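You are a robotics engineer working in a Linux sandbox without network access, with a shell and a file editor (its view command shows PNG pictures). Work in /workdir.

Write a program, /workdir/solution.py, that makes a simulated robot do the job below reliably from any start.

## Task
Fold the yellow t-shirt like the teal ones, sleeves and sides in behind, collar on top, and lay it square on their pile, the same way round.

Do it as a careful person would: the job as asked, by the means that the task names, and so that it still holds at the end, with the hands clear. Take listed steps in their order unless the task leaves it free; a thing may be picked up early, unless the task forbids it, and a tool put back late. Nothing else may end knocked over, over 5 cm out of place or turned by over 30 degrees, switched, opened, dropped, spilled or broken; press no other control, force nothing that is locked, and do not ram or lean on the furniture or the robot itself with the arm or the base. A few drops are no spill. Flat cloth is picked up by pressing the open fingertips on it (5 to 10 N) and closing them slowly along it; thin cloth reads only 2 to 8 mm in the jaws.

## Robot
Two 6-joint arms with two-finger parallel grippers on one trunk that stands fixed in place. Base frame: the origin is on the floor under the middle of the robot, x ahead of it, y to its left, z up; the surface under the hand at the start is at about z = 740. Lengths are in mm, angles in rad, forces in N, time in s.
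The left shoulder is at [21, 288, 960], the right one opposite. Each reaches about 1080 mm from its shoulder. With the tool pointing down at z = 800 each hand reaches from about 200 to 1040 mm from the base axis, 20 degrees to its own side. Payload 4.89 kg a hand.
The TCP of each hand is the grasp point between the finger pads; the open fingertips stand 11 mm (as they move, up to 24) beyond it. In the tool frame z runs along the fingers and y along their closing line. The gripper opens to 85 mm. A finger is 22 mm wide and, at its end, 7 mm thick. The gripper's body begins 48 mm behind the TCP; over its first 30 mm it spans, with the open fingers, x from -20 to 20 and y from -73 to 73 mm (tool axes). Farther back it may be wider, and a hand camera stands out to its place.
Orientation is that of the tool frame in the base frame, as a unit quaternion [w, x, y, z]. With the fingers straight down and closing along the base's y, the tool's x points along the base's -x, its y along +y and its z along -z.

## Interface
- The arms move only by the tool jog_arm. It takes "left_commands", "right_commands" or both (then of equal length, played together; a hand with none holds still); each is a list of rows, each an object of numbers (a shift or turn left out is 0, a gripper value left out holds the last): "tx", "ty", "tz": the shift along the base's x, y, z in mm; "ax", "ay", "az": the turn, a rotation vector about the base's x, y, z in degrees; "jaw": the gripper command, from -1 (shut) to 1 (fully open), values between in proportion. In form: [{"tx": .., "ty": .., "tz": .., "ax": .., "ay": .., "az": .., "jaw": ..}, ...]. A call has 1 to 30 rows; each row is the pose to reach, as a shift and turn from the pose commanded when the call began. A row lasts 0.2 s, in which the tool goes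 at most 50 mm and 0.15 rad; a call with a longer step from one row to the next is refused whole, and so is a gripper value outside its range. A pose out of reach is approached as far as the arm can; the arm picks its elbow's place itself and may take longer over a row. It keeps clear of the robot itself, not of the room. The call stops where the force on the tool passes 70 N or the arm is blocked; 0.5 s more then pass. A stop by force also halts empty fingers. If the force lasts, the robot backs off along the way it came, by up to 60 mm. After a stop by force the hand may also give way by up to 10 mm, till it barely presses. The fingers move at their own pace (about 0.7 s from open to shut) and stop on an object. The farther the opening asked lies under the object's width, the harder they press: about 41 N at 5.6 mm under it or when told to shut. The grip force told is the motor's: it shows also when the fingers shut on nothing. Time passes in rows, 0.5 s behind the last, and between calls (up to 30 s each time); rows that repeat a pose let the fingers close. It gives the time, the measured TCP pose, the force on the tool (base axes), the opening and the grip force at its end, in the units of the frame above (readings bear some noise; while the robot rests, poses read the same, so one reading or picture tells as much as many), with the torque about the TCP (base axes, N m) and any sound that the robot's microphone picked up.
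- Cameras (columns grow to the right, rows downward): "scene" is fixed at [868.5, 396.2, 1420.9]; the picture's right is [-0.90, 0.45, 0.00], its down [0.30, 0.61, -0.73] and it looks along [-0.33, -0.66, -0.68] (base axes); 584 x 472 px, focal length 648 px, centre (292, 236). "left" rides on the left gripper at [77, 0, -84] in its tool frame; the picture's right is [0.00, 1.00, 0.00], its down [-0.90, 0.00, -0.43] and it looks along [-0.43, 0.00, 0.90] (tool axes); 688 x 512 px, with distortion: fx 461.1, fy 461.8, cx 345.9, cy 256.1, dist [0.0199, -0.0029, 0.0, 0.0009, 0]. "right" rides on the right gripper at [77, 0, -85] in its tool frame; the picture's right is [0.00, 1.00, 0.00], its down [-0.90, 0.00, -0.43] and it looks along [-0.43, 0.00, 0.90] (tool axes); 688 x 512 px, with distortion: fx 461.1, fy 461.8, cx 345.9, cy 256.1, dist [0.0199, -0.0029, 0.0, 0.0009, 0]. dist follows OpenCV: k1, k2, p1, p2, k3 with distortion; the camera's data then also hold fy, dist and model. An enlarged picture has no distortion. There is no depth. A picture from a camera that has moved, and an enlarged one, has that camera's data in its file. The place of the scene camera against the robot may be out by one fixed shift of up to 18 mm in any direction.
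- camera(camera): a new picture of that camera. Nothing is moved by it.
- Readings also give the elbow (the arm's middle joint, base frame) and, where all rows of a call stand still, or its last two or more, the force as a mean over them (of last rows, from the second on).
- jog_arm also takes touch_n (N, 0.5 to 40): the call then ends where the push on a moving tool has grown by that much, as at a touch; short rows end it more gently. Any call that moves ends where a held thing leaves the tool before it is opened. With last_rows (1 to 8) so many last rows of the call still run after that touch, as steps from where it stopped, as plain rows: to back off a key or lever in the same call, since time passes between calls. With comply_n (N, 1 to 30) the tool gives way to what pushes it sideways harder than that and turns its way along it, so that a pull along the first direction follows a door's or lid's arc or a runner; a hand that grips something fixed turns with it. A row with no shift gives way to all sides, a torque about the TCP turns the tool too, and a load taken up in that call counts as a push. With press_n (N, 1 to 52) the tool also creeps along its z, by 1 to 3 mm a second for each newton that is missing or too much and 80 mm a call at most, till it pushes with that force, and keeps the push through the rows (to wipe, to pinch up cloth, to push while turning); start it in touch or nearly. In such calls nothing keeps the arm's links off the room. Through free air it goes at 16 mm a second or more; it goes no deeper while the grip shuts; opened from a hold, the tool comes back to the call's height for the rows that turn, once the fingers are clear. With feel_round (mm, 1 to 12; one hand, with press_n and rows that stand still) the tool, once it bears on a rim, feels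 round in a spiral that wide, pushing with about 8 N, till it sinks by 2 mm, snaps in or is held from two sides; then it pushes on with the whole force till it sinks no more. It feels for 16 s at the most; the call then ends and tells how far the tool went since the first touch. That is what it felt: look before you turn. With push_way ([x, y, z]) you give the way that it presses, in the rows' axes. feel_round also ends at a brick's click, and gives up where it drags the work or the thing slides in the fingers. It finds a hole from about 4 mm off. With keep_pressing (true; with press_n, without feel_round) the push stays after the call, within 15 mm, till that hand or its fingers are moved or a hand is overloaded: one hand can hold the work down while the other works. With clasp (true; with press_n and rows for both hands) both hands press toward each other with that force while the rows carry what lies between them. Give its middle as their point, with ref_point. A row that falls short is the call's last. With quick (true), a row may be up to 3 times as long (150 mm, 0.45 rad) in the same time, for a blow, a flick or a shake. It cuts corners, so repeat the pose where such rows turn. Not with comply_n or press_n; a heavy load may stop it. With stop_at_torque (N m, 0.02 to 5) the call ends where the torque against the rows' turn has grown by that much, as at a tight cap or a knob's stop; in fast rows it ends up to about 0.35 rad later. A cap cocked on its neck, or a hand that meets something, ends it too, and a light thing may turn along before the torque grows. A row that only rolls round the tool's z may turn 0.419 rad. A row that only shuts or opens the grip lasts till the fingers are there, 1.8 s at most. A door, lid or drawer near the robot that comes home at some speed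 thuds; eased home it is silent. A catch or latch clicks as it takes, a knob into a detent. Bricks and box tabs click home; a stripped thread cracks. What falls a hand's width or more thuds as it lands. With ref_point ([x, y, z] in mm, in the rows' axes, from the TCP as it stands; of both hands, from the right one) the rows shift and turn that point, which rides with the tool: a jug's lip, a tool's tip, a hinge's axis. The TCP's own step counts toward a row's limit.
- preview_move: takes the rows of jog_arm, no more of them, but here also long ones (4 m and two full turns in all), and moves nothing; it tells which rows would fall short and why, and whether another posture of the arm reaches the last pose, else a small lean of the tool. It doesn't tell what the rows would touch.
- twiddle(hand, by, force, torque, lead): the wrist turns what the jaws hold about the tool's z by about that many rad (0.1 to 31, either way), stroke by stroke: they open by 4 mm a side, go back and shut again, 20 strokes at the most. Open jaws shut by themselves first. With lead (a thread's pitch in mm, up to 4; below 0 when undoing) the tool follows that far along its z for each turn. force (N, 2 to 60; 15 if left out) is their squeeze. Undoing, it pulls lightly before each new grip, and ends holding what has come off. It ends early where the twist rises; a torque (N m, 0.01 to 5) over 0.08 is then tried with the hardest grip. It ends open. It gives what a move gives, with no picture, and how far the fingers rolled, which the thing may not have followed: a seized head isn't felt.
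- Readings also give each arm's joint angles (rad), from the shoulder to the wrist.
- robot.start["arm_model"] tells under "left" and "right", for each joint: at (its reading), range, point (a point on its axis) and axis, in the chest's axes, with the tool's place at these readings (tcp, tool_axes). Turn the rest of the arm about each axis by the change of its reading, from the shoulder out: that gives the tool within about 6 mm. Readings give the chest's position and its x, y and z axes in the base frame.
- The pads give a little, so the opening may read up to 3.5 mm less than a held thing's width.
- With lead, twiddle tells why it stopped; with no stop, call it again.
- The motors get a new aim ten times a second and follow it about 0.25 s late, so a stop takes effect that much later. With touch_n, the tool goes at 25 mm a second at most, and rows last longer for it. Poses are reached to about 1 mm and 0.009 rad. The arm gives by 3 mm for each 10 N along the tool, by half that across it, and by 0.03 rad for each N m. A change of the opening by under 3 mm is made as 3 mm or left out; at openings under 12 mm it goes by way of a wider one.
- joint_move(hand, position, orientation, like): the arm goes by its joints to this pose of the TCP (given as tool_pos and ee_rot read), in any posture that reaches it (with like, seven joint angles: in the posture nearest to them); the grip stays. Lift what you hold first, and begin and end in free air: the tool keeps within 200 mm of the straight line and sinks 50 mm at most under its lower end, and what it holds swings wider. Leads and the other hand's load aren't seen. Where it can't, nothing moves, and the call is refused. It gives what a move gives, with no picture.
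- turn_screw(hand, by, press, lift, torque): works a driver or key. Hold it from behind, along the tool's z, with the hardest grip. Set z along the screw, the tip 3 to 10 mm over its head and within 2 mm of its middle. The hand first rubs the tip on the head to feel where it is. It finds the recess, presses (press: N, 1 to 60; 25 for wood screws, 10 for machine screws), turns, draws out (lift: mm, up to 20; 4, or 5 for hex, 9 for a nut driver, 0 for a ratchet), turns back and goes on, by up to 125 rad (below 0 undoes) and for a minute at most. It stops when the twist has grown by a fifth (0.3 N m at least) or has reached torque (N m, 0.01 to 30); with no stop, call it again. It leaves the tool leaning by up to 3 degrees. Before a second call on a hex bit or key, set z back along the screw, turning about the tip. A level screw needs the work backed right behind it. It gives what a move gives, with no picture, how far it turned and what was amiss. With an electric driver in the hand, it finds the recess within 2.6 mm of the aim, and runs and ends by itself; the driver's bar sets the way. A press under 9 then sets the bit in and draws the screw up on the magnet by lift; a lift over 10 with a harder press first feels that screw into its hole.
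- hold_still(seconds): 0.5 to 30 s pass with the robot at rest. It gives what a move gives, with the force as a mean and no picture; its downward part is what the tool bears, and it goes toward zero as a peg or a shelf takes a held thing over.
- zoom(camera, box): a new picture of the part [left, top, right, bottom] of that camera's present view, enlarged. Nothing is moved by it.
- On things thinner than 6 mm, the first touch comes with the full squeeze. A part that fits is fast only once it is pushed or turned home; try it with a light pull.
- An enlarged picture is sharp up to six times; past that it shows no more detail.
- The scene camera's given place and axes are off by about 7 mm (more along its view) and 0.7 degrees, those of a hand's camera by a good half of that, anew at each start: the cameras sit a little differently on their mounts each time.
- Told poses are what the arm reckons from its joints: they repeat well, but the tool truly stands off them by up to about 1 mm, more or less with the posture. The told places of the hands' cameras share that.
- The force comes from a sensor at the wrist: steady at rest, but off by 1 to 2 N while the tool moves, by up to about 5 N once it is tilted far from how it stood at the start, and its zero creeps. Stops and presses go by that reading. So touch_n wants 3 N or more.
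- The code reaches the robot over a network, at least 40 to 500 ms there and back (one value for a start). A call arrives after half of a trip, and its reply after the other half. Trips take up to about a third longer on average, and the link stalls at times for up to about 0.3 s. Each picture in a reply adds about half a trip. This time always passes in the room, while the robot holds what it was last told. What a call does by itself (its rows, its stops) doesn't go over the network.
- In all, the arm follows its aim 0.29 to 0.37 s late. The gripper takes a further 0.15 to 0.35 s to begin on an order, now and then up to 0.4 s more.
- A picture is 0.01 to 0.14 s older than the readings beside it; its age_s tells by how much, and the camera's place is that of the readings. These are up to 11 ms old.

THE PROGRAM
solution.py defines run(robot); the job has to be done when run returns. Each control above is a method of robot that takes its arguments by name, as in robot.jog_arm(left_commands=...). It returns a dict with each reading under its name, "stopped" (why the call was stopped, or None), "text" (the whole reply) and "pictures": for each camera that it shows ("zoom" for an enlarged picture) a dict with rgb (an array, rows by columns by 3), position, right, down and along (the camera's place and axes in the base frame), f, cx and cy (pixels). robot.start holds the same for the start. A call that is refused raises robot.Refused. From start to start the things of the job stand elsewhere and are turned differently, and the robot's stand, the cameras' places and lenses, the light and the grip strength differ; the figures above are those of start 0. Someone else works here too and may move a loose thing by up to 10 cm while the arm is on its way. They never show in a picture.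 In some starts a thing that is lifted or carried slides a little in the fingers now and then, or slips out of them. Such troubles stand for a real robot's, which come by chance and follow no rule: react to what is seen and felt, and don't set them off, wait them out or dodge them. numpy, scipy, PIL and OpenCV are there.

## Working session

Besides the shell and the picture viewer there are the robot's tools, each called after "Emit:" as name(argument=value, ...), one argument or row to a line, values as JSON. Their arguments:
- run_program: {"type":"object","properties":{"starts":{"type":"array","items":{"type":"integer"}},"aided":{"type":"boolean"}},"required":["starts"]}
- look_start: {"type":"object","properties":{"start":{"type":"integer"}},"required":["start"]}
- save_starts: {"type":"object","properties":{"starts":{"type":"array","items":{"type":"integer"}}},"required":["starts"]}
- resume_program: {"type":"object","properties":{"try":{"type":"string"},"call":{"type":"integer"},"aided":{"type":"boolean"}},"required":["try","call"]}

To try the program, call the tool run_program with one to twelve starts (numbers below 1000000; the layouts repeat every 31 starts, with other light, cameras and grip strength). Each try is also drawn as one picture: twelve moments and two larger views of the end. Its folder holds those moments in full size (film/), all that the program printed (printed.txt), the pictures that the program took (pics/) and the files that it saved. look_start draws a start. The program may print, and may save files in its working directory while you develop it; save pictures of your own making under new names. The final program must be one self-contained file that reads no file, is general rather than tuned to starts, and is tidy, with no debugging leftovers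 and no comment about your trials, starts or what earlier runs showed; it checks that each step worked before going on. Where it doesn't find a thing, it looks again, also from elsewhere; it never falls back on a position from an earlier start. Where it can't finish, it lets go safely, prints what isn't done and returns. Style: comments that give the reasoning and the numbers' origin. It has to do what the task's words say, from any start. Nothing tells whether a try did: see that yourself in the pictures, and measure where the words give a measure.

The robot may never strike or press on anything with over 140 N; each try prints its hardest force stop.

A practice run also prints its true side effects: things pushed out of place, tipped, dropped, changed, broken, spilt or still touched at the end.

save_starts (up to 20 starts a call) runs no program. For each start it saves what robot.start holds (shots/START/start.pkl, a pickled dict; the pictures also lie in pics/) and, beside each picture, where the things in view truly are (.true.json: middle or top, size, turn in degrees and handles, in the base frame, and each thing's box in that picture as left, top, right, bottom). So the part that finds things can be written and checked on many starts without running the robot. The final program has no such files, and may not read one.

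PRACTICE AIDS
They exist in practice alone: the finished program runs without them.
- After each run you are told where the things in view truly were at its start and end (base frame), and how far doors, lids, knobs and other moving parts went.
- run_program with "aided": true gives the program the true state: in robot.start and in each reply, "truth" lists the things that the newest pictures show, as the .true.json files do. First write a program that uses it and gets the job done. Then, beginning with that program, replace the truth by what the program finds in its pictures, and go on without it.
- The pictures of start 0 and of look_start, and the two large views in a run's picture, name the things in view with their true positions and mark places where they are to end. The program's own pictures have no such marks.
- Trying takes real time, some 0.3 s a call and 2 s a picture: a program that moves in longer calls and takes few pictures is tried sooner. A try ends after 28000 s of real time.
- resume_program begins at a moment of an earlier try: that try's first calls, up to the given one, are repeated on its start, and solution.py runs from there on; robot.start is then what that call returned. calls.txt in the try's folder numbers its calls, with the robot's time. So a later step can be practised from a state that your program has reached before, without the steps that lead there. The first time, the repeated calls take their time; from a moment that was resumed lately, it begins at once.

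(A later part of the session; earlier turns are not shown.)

```bash
cd /workdir; cat src/a_head.py src/b_arms.py
```

```text
"""Fold the yellow t-shirt and lay it square on the teal pile.

1. Survey the table: the free top, the pile and the shirt.
2. Open the heap: hang it by two far ends, stretch it and lay it down, till the hem shows.
3. Hang it by the hem corners and lay it flat, face down, collar toward the robot.
4. Turn each side in by its cuff and hem corner, then turn the hem up to the shoulders.
5. Lift the packet by that fold and lay it on the pile, which turns it face up.

Every step is chosen from a new picture, so one that failed is repeated or leads back to an
earlier one. Lengths are in mm and angles in degrees, in the base frame.
"""
import collections
import contextlib
import itertools

import cv2
import numpy as np
from scipy import ndimage
from scipy.spatial.transform import Rotation

HANDS = ("left", "right")
UP = np.array([0.0, 0.0, 1.0])
TABLE = 740.0       # the table top, as given; pinches feel for it by force
TIP = 24.0          # the shut fingertips stand this far beyond the TCP
TRAVEL = 900.0      # fingertip height that clears a heap (110 mm)
LOW_TRAVEL = 815.0  # and one that still clears the pile

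# The shirt, measured lying flat.
LENGTH, WIDTH = 425.0, 312.0
INSET = 18.0  # a pinch this far in from an edge has cloth under both fingers
HEM_SPAN, HEM_DROP = WIDTH - 2 * INSET, LENGTH - INSET  # between hem pinches, and hanging below them
CUFF_SPAN, CUFF_DROP = 445.0, 295.0                     # the same for pinches at the cuffs

# The pile: two folded shirts of 21 mm each. From above, its outline is that of the upper one's
# rounded sides, halfway up that shirt.
PILE_TOP, PILE_EDGE = TABLE + 42, TABLE + 30
P = {}  # DEV


def note(*a):  # DEV
    import re  # DEV
    with open("log.txt", "a") as f:  # DEV
        print(re.sub(r"np.float\d+|(?<=\.\d\d)\d+", "", " ".join(map(str, a)).replace("\n", "")), file=f)  # DEV


class Setback(Exception):
    """A step did not come off; the shirt has to be looked at anew."""


def unit(angle):
    return np.array([np.cos(np.radians(angle)), np.sin(np.radians(angle))])


def bearing(vector):
    return float(np.degrees(np.arctan2(vector[1], vector[0])))


def wrap(angle):
    return (angle + 180.0) % 360.0 - 180.0


def norm(vector):
    return np.linalg.norm(vector, axis=-1)


def left_of(vector):
    return np.array([-vector[1], vector[0]])


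def at(point, z):
    return np.array([point[0], point[1], z], float)


# ---------------------------------------------------------------- arm model
# A pose is [x, y, z, yaw, lean x, lean y]: the place of the shut fingertips, the turn about
# the vertical (the jaws close across that bearing, the camera trails it) and the lean of the
# fingers from straight down, as an angle along the way they point.

LIFT = np.array([0, 0, 1.0, 0, 0, 0])
DOWN = Rotation.from_quat([0, 1, 0, 0])
# Base axes and link lengths as robot.start["arm_model"] gives them. Both wrists stand 134 mm
# inward of their arm's plane.
BASE = {"left": np.array([60.0, 420.0, 960.0]), "right": np.array([60.0, -420.0, 960.0])}
INWARD = {"left": -1.0, "right": 1.0}
UPPER_ARM, FOREARM, WRIST_OFFSET, WRIST_LINK, WRIST_TO_TCP = 425.0, 392.0, 134.0, 100.0, 242.0
PARK = {"left": np.array([490.0, 600, 1030, 20, 0, 0]), "right": np.array([490.0, -600, 1030, -20, 0, 0])}


def rotation(pose):
    pose = np.asarray(pose, float)
    zero = np.zeros(pose.shape[:-1])
    lean = Rotation.from_rotvec(np.stack([pose[..., 5], -pose[..., 4], zero], -1), degrees=True)
    return lean * Rotation.from_rotvec(np.stack([zero, zero, pose[..., 3]], -1), degrees=True) * DOWN


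def tcp(pose):
    return pose[..., :3] - TIP * rotation(pose).apply(UP)


def arm_bearing(hand, point):
    return bearing(np.asarray(point)[:2] - BASE[hand][:2])


def middle_yaw(hand, point):
    """The yaw at which the last joint stands in the middle of its range: the bearing of the arm's plane."""
    radius = max(norm(point[:2] - BASE[hand][:2]), WRIST_OFFSET)
    return arm_bearing(hand, point) - INWARD[hand] * np.degrees(np.arcsin(WRIST_OFFSET / radius))


def near_yaw(hand, point, yaw):
    """The same yaw, counted from that middle."""
    middle = middle_yaw(hand, point)
    return middle + wrap(yaw - middle)


def arm_shape(hand, poses):
    """Balls that cover the arm in each pose, their radii, and the room (mm) that the pose
    leaves to the arm's limits, the robot's body, the table and the wall."""
    x, y, z = rotation(poses).as_matrix().transpose(2, 0, 1)
    base, tip = BASE[hand], poses[:, :3]
    wrist = tip - (TIP + WRIST_TO_TCP) * z
    out = wrist - base
    radius = np.maximum(norm(out[:, :2]), WRIST_OFFSET + 1)
    swing = np.arctan2(out[:, 1], out[:, 0]) - INWARD[hand] * np.arcsin(WRIST_OFFSET / radius)
    ahead = np.stack([np.cos(swing), np.sin(swing), 0 * swing], 1)
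    across = np.cross(UP, ahead)
    side = INWARD[hand] * across
    link = np.cross(z, across)
    link /= norm(link)[:, None] + 1e-9
    knuckle = wrist - WRIST_LINK * link
    forward, rise = ((knuckle - base) * ahead).sum(1), knuckle[:, 2] - base[2]
    span = np.hypot(forward, rise)
    lift = np.arctan2(rise, forward) + np.arccos(
        np.clip((UPPER_ARM ** 2 + span ** 2 - FOREARM ** 2) / (2 * UPPER_ARM * span), -1, 1))
    elbow = base + UPPER_ARM * (np.cos(lift)[:, None] * ahead + np.sin(lift)[:, None] * UP)
    column = np.tile(base, (len(poses), 1))
    # (from, to, radius, balls); the radii are a little over what preview_move lets pass.
    parts = [(column - 160 * UP, column + 20 * UP, 62, 4), (base + 144 * side, elbow + 144 * side, 56, 9),
             (elbow + 177 * side, elbow - 25 * side, 80, 4), (elbow, knuckle - 127 * side, 46, 9),
             (knuckle - 132 * side, knuckle - 27 * side, 64, 4), (knuckle - 30 * link, wrist, 43, 5),
             (wrist - 58 * z, tip - 100 * z, 43, 7), (tip - 84 * z - 35 * y, tip - 84 * z + 35 * y, 25, 3),
             (tip - 120 * z - 30 * x, tip - 120 * z + 85 * x, 22, 5), (tip - 50 * z, tip - 15 * z, 18, 2)]
    balls = np.concatenate([np.linspace(a, b, n, axis=1) for a, b, _, n in parts], 1)
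    radii = np.concatenate([np.full(n, float(r)) for _, _, r, n in parts])
    own = (norm(balls[:, :13, None] - balls[:, None, 30:]) - radii[:13, None] - radii[30:]).min((1, 2))
    # The beam that carries the arms ends at x = 160 and z = 798.
    beam = (norm(np.maximum(balls[:, 30:, ::2] - [160, 798], 0)) - radii[30:]).min(1)
    table = (balls[:, 13:-2, 2] - radii[13:-2]).min(1) - TABLE
    # The table is 790 mm deep and may begin 190 mm ahead, with a wall behind it.
    wall = np.maximum(960, tip[:, 0] + 125) - (balls[:, :, 0] + radii).max(1)
    roll = 170 - np.abs(poses[:, 3] - np.degrees(swing))
    room = np.min([UPPER_ARM + FOREARM - span - 8, span - 190, radius - 190, own - 16, beam - 13, table - 10, wall,
                   2 * (roll - 12)], 0)
    return balls, radii, room


def joint_room(left_poses, right_poses):
    """Room (mm) for every pairing of a left and a right pose."""
    (a, radii, room_a), (b, _, room_b) = arm_shape("left", left_poses), arm_shape("right", right_poses)
    a, b = a.reshape(-1, 3).astype(np.float32), b.reshape(-1, 3).astype(np.float32)
    apart = np.sqrt(np.maximum((a * a).sum(1)[:, None] + (b * b).sum(1) - 2 * a @ b.T, 0))
    apart = apart.reshape(len(left_poses), len(radii), len(right_poses), len(radii))
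    gap = ((apart - radii.astype(np.float32)).min(3) - radii[:, None]).min(1)
    return np.minimum(gap, np.minimum(room_a[:, None], room_b))


ANY_LEAN = np.array([[0, 0]] + [size * unit(way) for size in (14, 28, 42, 56) for way in range(0, 360, 45)])


def stop(hand, point, z, yaw, flat, liked):
    """The poses to choose from at one point of a path, each with how its lean and yaw differ from the liked
    ones. With flat, both fingertips have to meet the cloth together, so the hand may lean only about the
    line that the jaws close along. Else the yaw yields to the last joint's range; cloth bears a twist."""
    twist = 0.0
    if flat:
        leans = liked + np.outer([0, 8, -8, 16, -16, 24, -24, 32, -32, 40, -40], unit(yaw))
    else:
        leans = np.vstack([np.outer([1, 0.75, 0.5], liked), ANY_LEAN])
        turned = yaw - middle_yaw(hand, point)
        twist = np.clip(turned, -145, 145) - turned
    return np.c_[np.tile([point[0], point[1], z, yaw + twist], (len(leans), 1)), leans, leans - liked,
                 np.full(len(leans), twist)]


def fixed(pose):
    return np.r_[pose, 0, 0, 0][None]


def path_room(paths):
    """The least room along the straight pieces of two paths of equal length."""
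    pieces = zip(*([np.linspace(a, b, 6) for a, b in zip(paths[h], paths[h][1:] or paths[h])] for h in HANDS))
    return float(min(np.diag(joint_room(left, right)).min() for left, right in pieces))


Plan = collections.namedtuple("Plan", "cost room paths")


def cheapest(plans):
    return min(plans, key=lambda plan: plan[0])


def choose_postures(left_stops, right_stops):
    """Pick one pose at each stop for both hands, as near the liked lean and as steady as room allows
    (dynamic programming)."""
    total, back = None, []
    for k, (left, right) in enumerate(zip(left_stops, right_stops)):
        room = joint_room(left, right)
        cost = (norm(left[:, 6:])[:, None] + norm(right[:, 6:])) * 0.4
        cost += 1.5 * np.maximum(15 - room, 0) + 20 * np.maximum(-room, 0)
        if k:
            change = [norm(now[:, None, 6:] - before[k - 1][:, 6:])
                      for now, before in ((left, left_stops), (right, right_stops))]
            change = [size * (0.1 + size / 80) for size in change]
            by_left = change[0][:, :, None] + total
            by_right = by_left.min(1)[:, None, :] + change[1]
            back.append((by_left.argmin(1), by_right.argmin(2)))
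            cost += by_right.min(2)
        total = cost
    picks = [np.unravel_index(total.argmin(), total.shape)]
    for from_left, from_right in back[::-1]:
        i, j = picks[0]
        picks.insert(0, (from_left[i, from_right[i, j]], from_right[i, j]))
    paths = {"left": [s[i, :6] for s, (i, _) in zip(left_stops, picks)],
             "right": [s[j, :6] for s, (_, j) in zip(right_stops, picks)]}
    room = path_room(paths)
    return Plan(float(total.min()) + 10 * max(-room, 0), room, paths)


# ---------------------------------------------------------------- motion

def jog_row(shift, turn, opening):
    row = dict(zip(("tx", "ty", "tz", "ax", "ay", "az"), map(float, np.r_[shift, turn])))
    if opening is not None:
        row["jaw"] = float(np.clip(opening / 42.5 - 1, -1, 1))
    return row


class Arms:
    def __init__(self, robot):
        self.robot, self.reading = robot, robot.start

    def measured(self, hand):
        w, x, y, z = self.reading[hand + "_ee_rot"]
        return np.array(self.reading[hand + "_tool_pos"], float), Rotation.from_quat([x, y, z, w])

    def pose(self, hand):
        place, turn = self.measured(hand)
        fingers = turn.apply(UP)
        lean = np.degrees(np.arccos(np.clip(-fingers[2], -1, 1))) * unit(bearing(fingers))
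        upright = rotation([0, 0, 0, 0, *lean]) * DOWN.inv()
        yaw = bearing((upright.inv() * turn).apply([-1, 0, 0]))
        return np.r_[place + TIP * fingers, near_yaw(hand, place, yaw), lean]

    def width(self, hand):
        return self.reading[hand + "_width"]

    def holds(self, hand):
        """Pinched cloth reads 2 to 8 mm, empty jaws 0."""
        return 0.6 < self.width(hand) < 15

    def jog(self, **arguments):
        self.reading = L = self.robot.jog_arm(**arguments)
        note("   jog", L.get("clock"), *[f"{h[0]} {np.round(self.pose(h)).astype(int)} F{L[h+'_ft_force']} w{L[h+'_width']}" for h in HANDS if h+"_commands" in arguments], L["stopped"] or "", *[k for k in L if "reach" in k or "sound" in k])  # DEV

    def follow(self, paths, step=45.0, opening=None, **options):
        """Move the hands together through their poses, by step mm a row at the most."""
        rows = {hand: [self.pose(hand)] for hand in paths}
        for poses in zip(*paths.values()):
            count = 1
            for hand, pose in zip(paths, poses):
                last = rows[hand][-1]
                turn = np.hypot(pose[3] - last[3], norm(pose[4:] - last[4:]))
                # A row may turn 8.6 degrees; leaning also swings the TCP about the fingertips.
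                count = max(count, np.ceil(norm(tcp(pose) - tcp(last)) / step), np.ceil(turn / 7.5))
            for hand, pose in zip(paths, poses):
                rows[hand] += list(np.linspace(rows[hand][-1], pose, int(count) + 1)[1:])
        while len(rows[hand]) > 1:
            sent = {hand: np.array(poses[:31]) for hand, poses in rows.items()}
            held = [hand for hand in paths if self.holds(hand)]
            self.jog(**options, **{hand + "_commands": [
                jog_row(tcp(pose) - tcp(poses[0]), (rotation(pose) * rotation(poses[0]).inv()).as_rotvec(degrees=True), opening)
                for pose in poses[1:]] for hand, poses in sent.items()})
            off = np.max([norm(poses[:, :3] - self.pose(hand)[:3]) for hand, poses in sent.items()], 0)
            if self.reading["stopped"] and "touch_n" in options:
                return
            if self.reading["stopped"] and not all(map(self.holds, held)):
                # The cloth left a hand. The path ends over free table, so it is still the way to put it down.
                return self.follow({hand: poses[min(off.argmin() + 1, len(poses) - 1):] for hand, poses in rows.items()}, step)
            if self.reading["stopped"] or off[-1] > 15:
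                raise Setback("a move fell short: " + (self.reading["stopped"] or "out of reach"))
            rows = {hand: poses[30:] for hand, poses in rows.items()}

    def set_jaws(self, openings):
        self.jog(**{hand + "_commands": [jog_row(np.zeros(3), np.zeros(3), opening)] for hand, opening in openings.items()})

    def withdraw(self, hands):
        """Draw the fingers back out of the cloth: along their length where there is room, else upward."""
        now = {hand: self.pose(hand) for hand in HANDS}
        options = []
        for share in (1, 0.5, 0, -0.5):
            goal = dict(now)
            for hand in hands:
                back = -45 * share * rotation(now[hand]).apply(UP)[:2]
                goal[hand] = now[hand] + np.r_[back, 60, 0, 0, 0]
            options.append((max(3 - path_room({hand: [now[hand], goal[hand]] for hand in HANDS}), 0) - share, goal))
        self.follow({hand: [cheapest(options)[1][hand]] for hand in hands})

    def ways(self, goal):
        """Paths to the goal that keep the hands over the things, from the most direct on."""
        now = {hand: self.pose(hand) for hand in HANDS}
        ways = [[]] if all(norm(now[h][:2] - goal[h][:2]) < 40 for h in HANDS) else []
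        for height in (TRAVEL, LOW_TRAVEL):
            start, end = ({h: np.r_[p[h][:2], max(p[h][2], height), p[h][3:]] for h in HANDS} for p in (now, goal))
            ways.append([start, end])
            for hand, other in (HANDS, HANDS[::-1]):
                ways.append([start, {hand: end[hand], other: start[other]}, end])
                ways.append([start, {hand: start[hand], other: PARK[other]}, {hand: end[hand], other: PARK[other]}, end])
            ways.append([start, PARK, end])
        return [{h: [p[h] for p in [now] + way + [goal]] for h in HANDS} for way in ways]

    def travel(self, goals, opening):
        """Bring the empty hands to poses; a hand without one is parked. Where the robot finds
        less room than the arm model did, it stops short, and the next best way is taken from there."""
        for attempt in range(3):
            ways = self.ways({**PARK, **goals})
            ways.sort(key=lambda paths: -min(path_room(paths), 10) // 3)
            try:
                return self.follow({hand: path[1:] for hand, path in ways[attempt].items()}, opening=opening)
            except Setback:
                if self.reading["stopped"] or attempt == 2:
                    raise
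```

```bash
cd /workdir; cat src/c_vision.py
```

```text
# ---------------------------------------------------------------- pictures

def to_pixels(picture, points):
    ray = np.asarray(points, float) - picture["position"]
    depth = np.maximum(ray @ picture["along"], 1.0)
    x, y = (np.clip(ray @ picture[axis] / depth, -2, 2) for axis in ("right", "down"))
    k1, k2, p1, p2, k3 = picture.get("dist", np.zeros(5))
    r = x * x + y * y
    gain = 1 + r * (k1 + r * (k2 + r * k3))
    x, y = x * gain + 2 * p1 * x * y + p2 * (r + 2 * x * x), y * gain + p1 * (r + 2 * y * y) + 2 * p2 * x * y
    return np.stack([picture["cx"] + picture["f"] * x, picture["cy"] + picture.get("fy", picture["f"]) * y], -1)


def to_plane(picture, pixels, z):
    matrix = np.array([[picture["f"], 0, picture["cx"]], [0, picture.get("fy", picture["f"]), picture["cy"]],
                       [0, 0, 1]])
    flat = cv2.undistortPoints(np.asarray(pixels, float).reshape(-1, 1, 2), matrix,
                               np.asarray(picture.get("dist", np.zeros(5)), float))[:, 0]
    ray = np.outer(flat[:, 0], picture["right"]) + np.outer(flat[:, 1], picture["down"]) + picture["along"]
    return (picture["position"] + ray * ((z - picture["position"][2]) / np.minimum(ray[:, 2:], -0.05)))[:, :2]


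class View:
    """One picture, sorted by colour. Ratios of the channels do not change with shade, and
    taking them against the wood of the same picture takes out the camera's colour cast."""

    def __init__(self, picture):
        self.picture = picture
        rgb = cv2.GaussianBlur(picture["rgb"].astype(np.float32), (0, 0), 1.0)
        self.grey = picture["rgb"].astype(np.float32).mean(2)
        red, green, blue = np.log(rgb + 4).transpose(2, 0, 1)
        cool, pale = green - red, blue - green
        lit = rgb.max(2) > 25
        warm = (rgb.max(2) > 45) & (cool < -0.1) & (pale < -0.27) & (2 * cool - pale < 0.25)
        if warm.mean() > 0.03:
            cool, pale = cool - np.median(cool[warm]) - 0.27, pale - np.median(pale[warm]) - 0.47
        # As (cool, pale): wood (-0.27, -0.47), yellow (-0.24, -1.05), teal (0.7, -0.08),
        # the print's blue (0.4, 0.25), floor and robot about (-0.08, -0.08).
        self.yellow = lit & (2 * cool - pale > 0.2) & (pale < -0.62) & (cool < 0.1)
        self.wood = (rgb.max(2) > 40) & (np.abs(2 * cool - pale + 0.07) < 0.14) & (pale < -0.3)
        self.teal = (cool > 0.25) & (pale < 0.4 * cool - 0.15)
        self.blue = lit & (cool > 0.15) & (pale > 0.4 * cool - 0.1)
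        # Hidden from view: beyond the frame, and behind the dark fingers that reach in from below.
        dark = (rgb.max(2) < 110) & (pale > -0.3) & (cool < 0.1)
        dark[:len(dark) // 2] = False
        labels, _ = ndimage.label(dark)
        self.hidden = np.isin(labels, labels[-1][labels[-1] > 0])
        self.hidden[[0, -1]] = self.hidden[:, [0, -1]] = True

    def sample(self, image, points, z, outside=0.0):
        """The image's values where the given points, at height z, show."""
        points = np.asarray(points, float)
        pixels = to_pixels(self.picture, np.concatenate([points, np.full(points.shape[:-1] + (1,), z)], -1))
        return ndimage.map_coordinates(image.astype(np.float32), np.moveaxis(pixels[..., ::-1], -1, 0), order=1,
                                       cval=outside)

    def patch(self, mask, z):
        """The largest patch of a mask as an Outline at height z, or None."""
        mask = cv2.morphologyEx(mask.astype(np.uint8), cv2.MORPH_OPEN, np.ones((3, 3), np.uint8))
        mask = cv2.morphologyEx(mask, cv2.MORPH_CLOSE, np.ones((5, 5), np.uint8))
        contours, _ = cv2.findContours(mask, cv2.RETR_EXTERNAL, cv2.CHAIN_APPROX_NONE)
        pixels = max(contours, key=cv2.contourArea, default=None)
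        if pixels is None or cv2.contourArea(pixels) < 1200:
            return None
        pixels = pixels[:, 0]
        cut = ndimage.binary_dilation(self.hidden, iterations=5)[pixels[:, 1], pixels[:, 0]].sum() > 3
        return Outline(to_plane(self.picture, pixels, z), self, whole=not cut)

    def cloth(self, colour):
        """A shirt's colour together with its print, which may reach the outline."""
        labels, _ = ndimage.label(ndimage.binary_dilation(self.blue, iterations=3))
        mask = colour.copy()
        for label, box in enumerate(ndimage.find_objects(labels), 1):
            spot = labels[box] == label
            rim = ndimage.binary_dilation(spot, iterations=3) & ~spot
            if rim.any() and colour[box][rim].mean() > 0.3:
                mask[box] |= spot
        return mask

    def shirt(self, z=TABLE + 5):
        return self.patch(self.cloth(self.yellow), z)

    def pile(self):
        return self.patch(self.cloth(self.teal), PILE_EDGE)


class Outline:
    """A closed outline, anticlockwise, with a point every 2 mm."""
    SPACING = 2.0

    def __init__(self, points, view, whole):
        if cv2.contourArea(points.astype(np.float32), oriented=True) < 0:
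            points = points[::-1]
        points = ndimage.gaussian_filter1d(points, 1.0, axis=0, mode="wrap")
        ring = np.vstack([points, points[:1]])
        run = np.r_[0, np.cumsum(norm(np.diff(ring, axis=0)))]
        even = np.arange(0, run[-1], self.SPACING)
        self.points = np.c_[np.interp(even, run, ring[:, 0]), np.interp(even, run, ring[:, 1])]
        self.view, self.whole = view, whole
        moments = cv2.moments(self.points.astype(np.float32))
        self.area = moments["m00"]
        self.centre = np.array([moments["m10"], moments["m01"]]) / self.area

    def depth(self, point):
        """How far a point lies inside."""
        return cv2.pointPolygonTest(self.points.astype(np.float32), (float(point[0]), float(point[1])), True)

    def grip_near(self, point, radius=34.0):
        """The middle of the cloth that lies within radius of a point on the outline."""
        offsets = np.mgrid[-radius:radius:3, -radius:radius:3].reshape(2, -1).T
        return np.mean([point + step for step in offsets[norm(offsets) < radius] if self.depth(point + step) > 0], 0)

    def onward(self, index, length):
        return self.points[(index + int(round(length / self.SPACING))) % len(self.points)]

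    def corners(self, arm=26, least=50):
        """Indices where the outline turns left by least degrees or more, judged over arm mm."""
        index = np.arange(len(self.points))
        before, after = self.points - self.onward(index, -arm), self.onward(index, arm) - self.points
        turn = np.degrees(np.arctan2(before[:, 0] * after[:, 1] - before[:, 1] * after[:, 0], (before * after).sum(1)))
        peak = ndimage.maximum_filter1d(turn, int(arm / self.SPACING) * 2 + 1, mode="wrap")
        return index[(turn == peak) & (turn > least)]


class Frame:
    """Axes on a shirt: along from the middle of its hem toward its collar, across to the left of that."""

    def __init__(self, origin, heading):
        self.origin, self.heading = np.asarray(origin, float), float(heading)
        self.axes = np.array([unit(heading), unit(heading + 90)])

    def point(self, along, across):
        return self.origin + np.stack(np.broadcast_arrays(along, across), -1) @ self.axes

    def local(self, points):
        return (points - self.origin) @ self.axes.T

    def edge(self, outline, side, along, reach=4.0):
        """How far the outline reaches out to one side (1 or -1) at each distance along; nan off its ends."""
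        local = self.local(outline.points)
        near = np.abs(local[:, 0] - np.reshape(along, (-1, 1))) < reach
        return np.where(near.any(1), np.where(near, side * local[:, 1], -np.inf).max(1), np.nan)

    def ends(self, outline, across=0.0, reach=70.0):
        """Where the outline begins and ends along a lane that reaches to both sides of across."""
        local = self.local(outline.points)
        along = local[np.abs(local[:, 1] - across) < reach, 0]
        return (along.min(), along.max()) if len(along) else (np.nan, np.nan)

    def widths(self, outline, along):
        return self.edge(outline, 1, along) + self.edge(outline, -1, along)

    def centred(self, outline, along):
        """This frame, moved onto the line midway between the outline's sides."""
        slope, offset = np.polyfit(along, (self.edge(outline, 1, along) - self.edge(outline, -1, along)) / 2, 1)
        return Frame(self.point(0, offset), self.heading + np.degrees(np.arctan(slope)))


def find_hem(shirt):
    """The frame and the two corners of the hem, if it lies open: a nearly straight edge as long as
    the shirt is wide, with a seam along it and the body going off squarely from both of its ends."""
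    found, count = [], len(shirt.points)
    for i, j in itertools.permutations(shirt.corners(arm=30, least=35), 2):
        a, b = shirt.points[i], shirt.points[j]
        edge = shirt.points[(i + np.arange((j - i) % count)) % count]
        width = norm(b - a)
        if not WIDTH - 65 < width < WIDTH + 25 or len(edge) * shirt.SPACING > 1.25 * width:
            continue
        frame = Frame((a + b) / 2, bearing(b - a) + 90)
        bow = np.abs(frame.local(edge)[:, 0]).max()
        sides = np.array([frame.edge(shirt, side, [60, 110, 160]) for side in (1, -1)])
        if np.isnan(sides).any():
            continue
        # The seam is a line about 14 mm in, 10 to 20 % darker than the cloth, that keeps its distance from the edge.
        inward = edge[8:-8, None] + np.arange(6, 41, 2)[:, None] * frame.axes[0]
        shade = np.log(shirt.view.sample(shirt.view.grey, inward, TABLE + 4, 1) + 1)
        seam = -np.median(shade - np.median(shade, 1, keepdims=True), 0)[:9].min()
        flaw = bow + np.abs(sides.sum(0) - WIDTH).mean() / 2 + abs(width - WIDTH) / 3 + np.abs(np.diff(sides, axis=0)).mean() / 6
        found.append((flaw - 600 * np.clip(seam - 0.05, 0, 0.07), frame, a, b))
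        note("hem?", a.round(), b.round(), dict(bow=bow, width=width, seam=seam, flaw=flaw), sides.round().tolist())  # DEV
    return cheapest(found)[1:] if found and cheapest(found)[0] < 33 else None


def print_area(shirt, frame, along, z):
    """How much of the print (about 3000 square mm of blue on the chest) shows between two distances along."""
    grid = np.meshgrid(np.arange(*along, 4), np.arange(-80, 80, 4))
    return 16 * shirt.view.sample(shirt.view.blue, frame.point(*grid), z).sum()


def face_up(shirt, hem):
    return print_area(shirt, hem, (170, 310), TABLE + 4) > 1200


def body_frame(shirt, hem):
    """The frame midway between the side seams, if the shirt lies flat: full width from the hem to the
    armpits, full length (but for a hem that is turned up), and both sleeves out."""
    along = np.arange(30, 191, 10)
    note("body", hem.widths(shirt, along).round(), hem.ends(shirt), shirt.area)  # DEV
    if not (np.all(np.abs(hem.widths(shirt, along) - WIDTH) < 30) and hem.ends(shirt)[1] > LENGTH - 40):
        return None
    frame = hem.centred(shirt, along)
    sleeves = [frame.edge(shirt, side, 310, reach=70)[0] for side in (1, -1)]
    note("sleeves", sleeves)  # DEV
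    return frame if min(sleeves) > WIDTH / 2 + 30 else None


class Pile:
    """The top teal shirt: its size, and a frame from the middle of its folded end toward its collar."""

    def __init__(self, outline):
        centre, size, turn = cv2.minAreaRect(outline.points.astype(np.float32))
        heading = turn + 90 * (size[1] > size[0])
        self.length, self.width, self.centre = max(size), min(size), np.array(centre)
        along, across = np.meshgrid(np.arange(-100, 101, 5), np.arange(-70, 71, 5))
        blue = outline.view.sample(outline.view.blue, Frame(centre, heading).point(along, across), PILE_EDGE)
        # The print is on the half away from the collar.
        heading += 180 * ((blue * along).sum() > 0)
        self.frame = Frame(self.centre - self.length / 2 * unit(heading), wrap(heading))

    def covers(self, point, margin):
        along, across = self.frame.local(point)
        return abs(along - self.length / 2) < self.length / 2 + margin and abs(across) < self.width / 2 + margin

    def faults(self, shirt):
        """What keeps a shirt that lies on the pile from being neat. The task allows 25 mm in size and
        at the edges and 15 mm sticking out; a few mm less here leaves room for the camera's error."""
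        near, far = self.frame.ends(shirt, reach=150)
        sides = np.array([self.frame.edge(shirt, side, np.linspace(near + 20, far - 45, 12)) for side in (1, -1)])
        usual, most = np.median(sides, 1), sides.max(1)
        # The rounded sides of the teal shirts reach about 5 mm beyond the outline that they show.
        length, width = self.length + 10, self.width + 10
        offsets = np.r_[near + 5, far + 5 - length, usual - width / 2, most - width / 2]
        teal = shirt.view.patch(shirt.view.teal, PILE_EDGE - 10)
        found = {
            "its size differs from the pile's": max(abs(far - near - length), abs(usual.sum() - width), most.sum() - width) > 21,
            "its edges are off the pile's": np.abs(offsets).max() > 20 or teal and min(map(shirt.depth, teal.points)) < -35,
            "something sticks out": np.abs(sides - usual[:, None]).max() > 14,
            "its front is not on top, the way round of the pile": print_area(shirt, self.frame, (0, 110), PILE_TOP + 20) < 1800,
        }
        note("RESULT", np.round([near, far]), sides.round().tolist(), offsets.round(), "size", round(far - near - length), round(usual.sum() - width), round(most.sum() - width), "print", print_area(shirt, self.frame, (0, 110), PILE_TOP + 20), "teal", teal and min(map(shirt.depth, teal.points)))  # DEV
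        return [fault for fault, present in found.items() if present]


class TableMap:
    """Where the table top is bare (or bears only the shirt), on a 10 mm grid."""
    X, Y = np.arange(100.0, 1300, 10), np.arange(-1100.0, 1100, 10)

    def __init__(self, views):
        grid = np.stack(np.meshgrid(self.X, self.Y, indexing="ij"), -1)
        # Seen from beside the table, its legs pass for top as well; so the views vote.
        seen = [view.sample(~ndimage.binary_dilation(view.hidden, iterations=8), grid, TABLE) > 0.5 for view in views]
        bare = [view.sample(view.wood | view.cloth(view.yellow), grid, TABLE) > 0.5 for view in views]
        free = np.sum(np.logical_and(seen, bare), 0) > 0.7 * np.sum(seen, 0)
        free = ndimage.binary_closing(free, np.ones((3, 3)), iterations=2)
        labels, _ = ndimage.label(ndimage.binary_opening(free, iterations=2))
        self.free = labels == 1 + np.argmax(np.bincount(labels.ravel(), minlength=2)[1:])
        self.margins = 10 * (ndimage.distance_transform_edt(self.free) - ndimage.distance_transform_edt(~self.free))

    def margin(self, points):
        """How far points lie inside the free top."""
        cells = (np.asarray(points) - [self.X[0], self.Y[0]]) / 10
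        return ndimage.map_coordinates(self.margins, np.moveaxis(cells, -1, 0), order=1, cval=-200.0) - 5

    def outdated(self, view):
        """Whether the pile shows where the table was bare: someone has moved it."""
        clear = np.stack(np.meshgrid(self.X, self.Y, indexing="ij"), -1)[self.margins > 25]
        return view.sample(view.teal, clear, PILE_EDGE).sum() > 15
```

```bash
cd /workdir; cat src/d_plan.py
```

```text
# ---------------------------------------------------------------- paths with cloth
# A track is one hand's way: a point, a height, a turn and a liked lean for each stop.
# A two-handed carry is a list of stations [x, y, z, line, span, trail]: the middle between the
# fingertips, the bearing from the right hand to the left (90 is side by side), their distance,
# and how far the fingers should lean toward the left of that line.

SIDE = {"left": 1.0, "right": -1.0}
UPRIGHT = np.zeros(2)


def station(middle, z, line, span, trail=0.0):
    return np.r_[middle[:2], z, 90.0 + wrap(line - 90.0), span, trail]


def between(left, right, z=TABLE):
    return station((left + right) / 2, z, bearing(left - right), norm((left - right)[:2]))


def hand_point(place, hand):
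    return place[:2] + SIDE[hand] * place[4] / 2 * unit(place[3])


def square_to(line, slack=0):
    """Yaws at which the jaws close at right angles to a line, then those up to slack degrees off that."""
    return [line + off + turn for off in sorted(range(-slack, slack + 1, 30), key=abs) for turn in (0, 180)]


def yaw_options(hand, track, yaws):
    """The stops of a track that begins with a pinch, for the two best of the yaws that it may begin with."""
    options = []
    for rank, yaw in enumerate(yaws):
        yaw = near_yaw(hand, track[0][0], yaw)
        stops = [stop(hand, point, z, yaw + turn, k == 0, liked) for k, (point, z, turn, liked) in enumerate(track)]
        costs = [(0.4 * norm(s[:, 6:]) + 5 * np.maximum(15 - arm_shape(hand, s)[2], 0)).min() for s in stops]
        options.append((costs[0] + sum(costs) + 25 * ((rank + 2) // 4), stops))
    return [stops for _, stops in sorted(options, key=lambda option: option[0])[:2]]


def plan_tracks(tracks, yaws=None, begin=None):
    """Postures for hands that start with a pinch at one of the yaws, or in the poses begin.
    A hand without a track is parked."""
    options = {hand: [[fixed(PARK[hand])] * max(map(len, tracks.values()))] for hand in HANDS}
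    for hand, track in tracks.items():
        if begin is None:
            options[hand] = yaw_options(hand, track, yaws)
        else:
            options[hand] = [[fixed(begin[hand])] + [stop(hand, point, z, begin[hand][3] + turn, False, liked)
                                                     for point, z, turn, liked in track[1:]]]
    plan = cheapest(itertools.starmap(choose_postures, itertools.product(*options.values())))
    return plan._replace(paths={hand: plan.paths[hand] for hand in tracks})


def plan_carry(stations, yaws=None, begin=None):
    """The hands turn with their line, so that the cloth is not wrung."""
    return plan_tracks({hand: [(hand_point(s, hand), s[2], s[3] - stations[0][3], s[5] * unit(s[3] + 90))
                               for s in stations] for hand in HANDS}, yaws, begin)


def arc(start, end, way, height, count):
    """The track that turns a point of the cloth over like a page and lets go at a height. It is lower than
    a half circle, so that it does not drag the rest. Coming down, the fingers lean back along the cloth
    (the bearing way), so that the pinched bit is laid down and not left standing."""
    radius = norm(end - start) / 2
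    return [(start + (1 - np.cos(t)) / 2 * (end - start), TABLE + 0.82 * radius * np.sin(t) + height * t / np.pi,
             0, 42 * max(-np.cos(t), 0) ** 0.5 * unit(way)) for t in np.linspace(0, np.pi, count)]


def plan_fold(moves, way, height, slack, count=9):
    """Turn one point over, or two together; each move is a start and an end."""
    plans = []
    for hands in itertools.permutations(HANDS, len(moves)):
        tracks = {hand: arc(start, end, way, height, count) for hand, (start, end) in zip(hands, moves)}
        if len(moves) == 1 or abs(wrap(bearing(tracks["left"][0][0] - tracks["right"][0][0]) - 90)) < 130:
            plans.append(plan_tracks(tracks, square_to(way + 90, slack)))
    return cheapest(plans)


def side_move(frame, side, along, across, half):
    """The start and end of a point that is mirrored in a fold at half from the shirt's middle."""
    return frame.point(along, side * across), frame.point(along, side * (2 * half - across))


LAYING = 7  # the last so many stations of hang_and_lay are the slope


def hang_and_lay(pinch, drop, end, way, lean=0.0):
    """Stations that lift cloth till it hangs drop mm long, spread it (from the third station to the
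    fourth) and lay it down at 45 degrees along the bearing way, to finish at the station end."""
    hang = station(end[:2] - (drop + 50) * unit(way), TABLE + drop + 25, *end[3:5])
    rise, raised = pinch.copy(), pinch + 0.3 * (hang - pinch)
    rise[2], raised[2] = TABLE + 0.45 * drop, hang[2] + 30
    stations = [pinch, rise, np.r_[raised[:4], pinch[4], 0], np.r_[raised[:4], end[4], 0]]
    return stations + lay_from(stations[-1], drop, end, way, lean)[1:]


def lay_from(raised, drop, end, way, lean=0.0):
    hang = station(end[:2] - (drop + 50) * unit(way), TABLE + drop + 25, *end[3:5])
    trail = -lean * unit(way) @ unit(end[3] + 90)
    slope = [(drop * k, drop * k * 0.88 + 3 * (1 - k), trail * max(0, 0.7 - k)) for k in (1, 0.8, 0.6, 0.4, 0.2)]
    return list(np.linspace(raised, hang, 2 + int(abs(hang[3] - raised[3]) / 30))) + [
        station(end[:2] - back * unit(way), TABLE + height, *end[3:5], lean)
        for back, height, lean in slope + [(25, 26, trail), (0, 14, trail)]]


def plan_stacking(frame, length, width, pile):
    """Lift the packet by its fold, which lies at the origin of frame, and lay it on the pile, collar end
    first. The hands leave in the direction of its collar and arrive from that of the pile's, so it turns over."""
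    inset, reach = P.get("below", 16), width / 2 - P.get("inside", 22)
    drop, line = length - inset, pile.frame.heading + 90

    def over_pile(back, height, trail=0.0):
        return station(pile.frame.point((pile.length - length) / 2 + inset + back + P.get("shift", 0), 0), PILE_TOP + height, line, 2 * reach, -trail)

    def over_packet(along, z, trail=0.0):
        return station(frame.point(inset + along, 0), z, frame.heading - 90, 2 * reach, trail)

    # Leaning toward the collar, the lower finger gets under the rounded fold and takes all its layers.
    tilt, trail = P.get("tilt", 20), P.get("trail", 30)
    lift = [over_packet(0, TABLE + 17, tilt), over_packet(0.25 * drop, TABLE + 0.55 * drop, tilt / 2)]
    carry = np.linspace(over_packet(0.7 * drop, PILE_TOP + drop + 30), over_pile(drop + 30, drop + 30), 4)
    lay = [over_pile(drop + 25, drop - 3), over_pile(drop - 10, drop - 25), over_pile(0.6 * drop, 0.62 * drop, trail / 2),
           over_pile(0.25 * drop, 0.3 * drop + 12, trail), over_pile(0, P.get("h3", 22), trail)]
    return plan_carry([*lift, *carry, *lay], square_to(lift[0][3]))


def plan_fetch(point, z, bench):
    """With one hand, lift the shirt clear by a point and trail it out slantwise across the bench."""
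    plans = []
    for hand in HANDS:
        start, end = bench.point(360, SIDE[hand] * 170), bench.point(20, -SIDE[hand] * 120)
        track = [(point, z), (point, z + 220), ((point + start) / 2, TABLE + 540), (start, TABLE + 500),
                 ((start + end) / 2, TABLE + 230), (end, TABLE + 18)]
        plans.append(plan_tracks({hand: [(*place, 0, UPRIGHT) for place in track]}, square_to(arm_bearing(hand, point), 60)))
    return cheapest(plans)


# ---------------------------------------------------------------- where to work

def strain(hand, points):
    """A quick guess at how awkward points on the table are: a hand stands upright from
    400 to 860 mm from its arm's base."""
    distance = norm(points - BASE[hand][:2])
    return np.maximum(distance - 860, 0) ** 2 / 200 + np.maximum(400 - distance, 0) ** 2 / 200


class Sites:
    """Candidate places for the shirt on the table: the middle of its hem and the bearing of its collar."""

    def __init__(self, table, headings):
        x, y, heading = np.meshgrid(np.arange(300, 1001, 20), np.arange(-700, 601, 20), headings)
        self.table, self.hem, self.heading = table, np.c_[x.ravel(), y.ravel()].astype(float), heading.ravel()

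    def point(self, along, across):
        up = unit(self.heading)
        return self.hem + (along * up + across * left_of(up)).T

    def crowding(self, outline, wanted):
        """Cost of an outline (one half of it, as along and across) coming nearer than wanted to anything."""
        rim = np.concatenate([np.linspace(a, b, 4) for a, b in zip(outline, outline[1:])])
        margin = np.min([self.table.margin(self.point(s, sign * v)) for s, v in rim for sign in (1, 0, -1)], 0)
        return np.maximum(wanted - margin, 0) ** 2 / 30 + 25 * np.maximum(-margin, 0)

    def best(self, cost, count, apart):
        """The cheapest places that differ from each other (a degree counts 3 mm), each as its cost and its frame."""
        picks = []
        for _ in range(count):
            k = cost.argmin()
            picks.append((cost[k], Frame(self.hem[k], self.heading[k])))
            cost = np.where(norm(self.hem - self.hem[k]) + 3 * np.abs(self.heading - self.heading[k]) > apart, cost, np.inf)
        return picks


def hem_station(frame, turn=-90, span=HEM_SPAN):
    """The pinches on a hem. With the usual turn, the right hand has the corner left of the heading."""
    return station(frame.point(INSET, 0), TABLE, frame.heading + turn, span)


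def folding_effort(frame, pile):
    """What it costs the arms to fold a shirt that lies in this frame and to bring it to the pile."""
    plans = [plan_fold([side_move(frame, side, 24, 140, 88), side_move(frame, side, 315, 215, 93)],
                       frame.heading + 90 * side, 20, 60, 5) for side in (1, -1)]
    plans.append(plan_fold([(frame.point(INSET, v), frame.point(LENGTH - 40, v)) for v in (65, -65)],
                           frame.heading + 180, 26, 30, 5))
    plans.append(plan_stacking(Frame(frame.point(LENGTH - 220, 0), frame.heading), 220, 185, pile))
    note("effort", frame.origin, frame.heading, [(round(p.cost), round(p.room)) for p in plans])  # DEV
    return sum(plan.cost for plan in plans)


def choose_benches(table, pile):
    """A few good places to lay the shirt for folding, each as its cost and its frame. It is to lie face down
    with the collar toward the robot: turning it over then brings the collar to the far side, as on the pile."""
    sites = Sites(table, np.arange(90, 271, 10))
    cost = sites.crowding([(0, 0), (0, 160), (250, 165), (LENGTH - 30, 170), (LENGTH + 10, 70), (LENGTH + 10, 0)], 45)
    cost += sites.crowding([(260, 215), (330, 240), (385, 175)], 30)
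    for hand in HANDS:
        cost += strain(hand, sites.point(INSET, -SIDE[hand] * HEM_SPAN / 2))
        cost += strain(hand, sites.point(LENGTH - 40, -SIDE[hand] * 65))
    for side in (1, -1):
        corner, cuff = sites.point(24, side * 140), sites.point(315, side * 215)
        cost += np.minimum(strain("left", corner) + strain("right", cuff), strain("left", cuff) + strain("right", corner))
    rated = []
    for guess, frame in sites.best(cost + 0.6 * np.abs(sites.heading - 180), 10, 90):
        if not rated or guess < cheapest(rated)[0] + 20:
            rated.append((guess + 0.5 * folding_effort(frame, pile), frame))
    note("benches", *[(round(c), f.origin, f.heading) for c, f in sorted(rated, key=lambda entry: entry[0])[:4]])  # DEV
    return sorted(rated, key=lambda entry: entry[0])[:4]


def plan_benching(benches, pinch, span):
    """The plan, the end station and the way of the best laying by the hem on one of the benches."""
    options = []
    for cost, bench in benches:
        end, way = hem_station(bench, span=span), bench.heading + 180
        if not options or cost < cheapest(options)[0]:
            plan = plan_carry(hang_and_lay(pinch, HEM_DROP, end, way, P.get("laytrail", 0)), square_to(pinch[3], 30))
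            options.append((cost + 0.5 * plan.cost, plan, end, way))
    return cheapest(options)[1:]


def swap_ends(table, pinch, span, drop, by_hem):
    """Where to lay the shirt so that its hem runs toward the robot and either hand can take either corner,
    which leaves free which side is down afterward. Gives a few costs, end stations and ways of laying."""
    sites = Sites(table, np.r_[np.arange(-140, -39, 10), np.arange(40, 141, 10)])
    cost = sites.crowding([(-15, 0), (-15, 160), (150, 160)], 45)
    cost += sites.crowding([(150, 160), (drop - 40, 165), (drop + 30, CUFF_SPAN / 2), (drop + 30, 0)], 15)
    cost += sum(strain(hand, sites.point(INSET, side * HEM_SPAN / 2)) for hand in HANDS for side in (1, -1))
    bisector = np.mean([np.degrees(np.arctan2(*(sites.hem - BASE[hand][:2]).T[::-1])) for hand in HANDS], 0)
    cost += (np.abs(wrap(sites.heading - bisector)) - 90) ** 2 / 20
    first, last = (drop + 50, INSET) if by_hem else (-40, drop + 10)
    ends = []
    for turn in (90, -90):
        line = 90 + wrap(sites.heading + turn - 90)
        extra = np.maximum(np.abs(line - 90) - 110, 0) * 20 + np.abs(line - pinch[3]) * 0.05
        for hand, along in itertools.product(HANDS, (first, last)):
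            extra += 0.3 * strain(hand, sites.point(along, SIDE[hand] * np.sign(turn) * span / 2))
        for guess, frame in sites.best(cost + extra, 8, 55):
            for grip in (hem_station(frame, 90), hem_station(frame, -90)):
                guess += plan_carry([grip], square_to(grip[3])).cost
            ends.append((guess, station(frame.point(last, 0), TABLE, frame.heading + turn, span), frame.heading + 180 * by_hem))
    return sorted(ends, key=lambda entry: entry[0])[:4]


def plan_swap(table, pinch, span, drop, by_hem):
    """The plan, the end station and the way of the best such laying."""
    options = []
    for guess, end, way in swap_ends(table, pinch, span, drop, by_hem):
        plan = plan_carry(hang_and_lay(pinch, drop, end, way), square_to(pinch[3], 30 if by_hem else 60))
        options.append((guess + 0.3 * plan.cost, plan, end, way))
    return cheapest(options)[1:]
```

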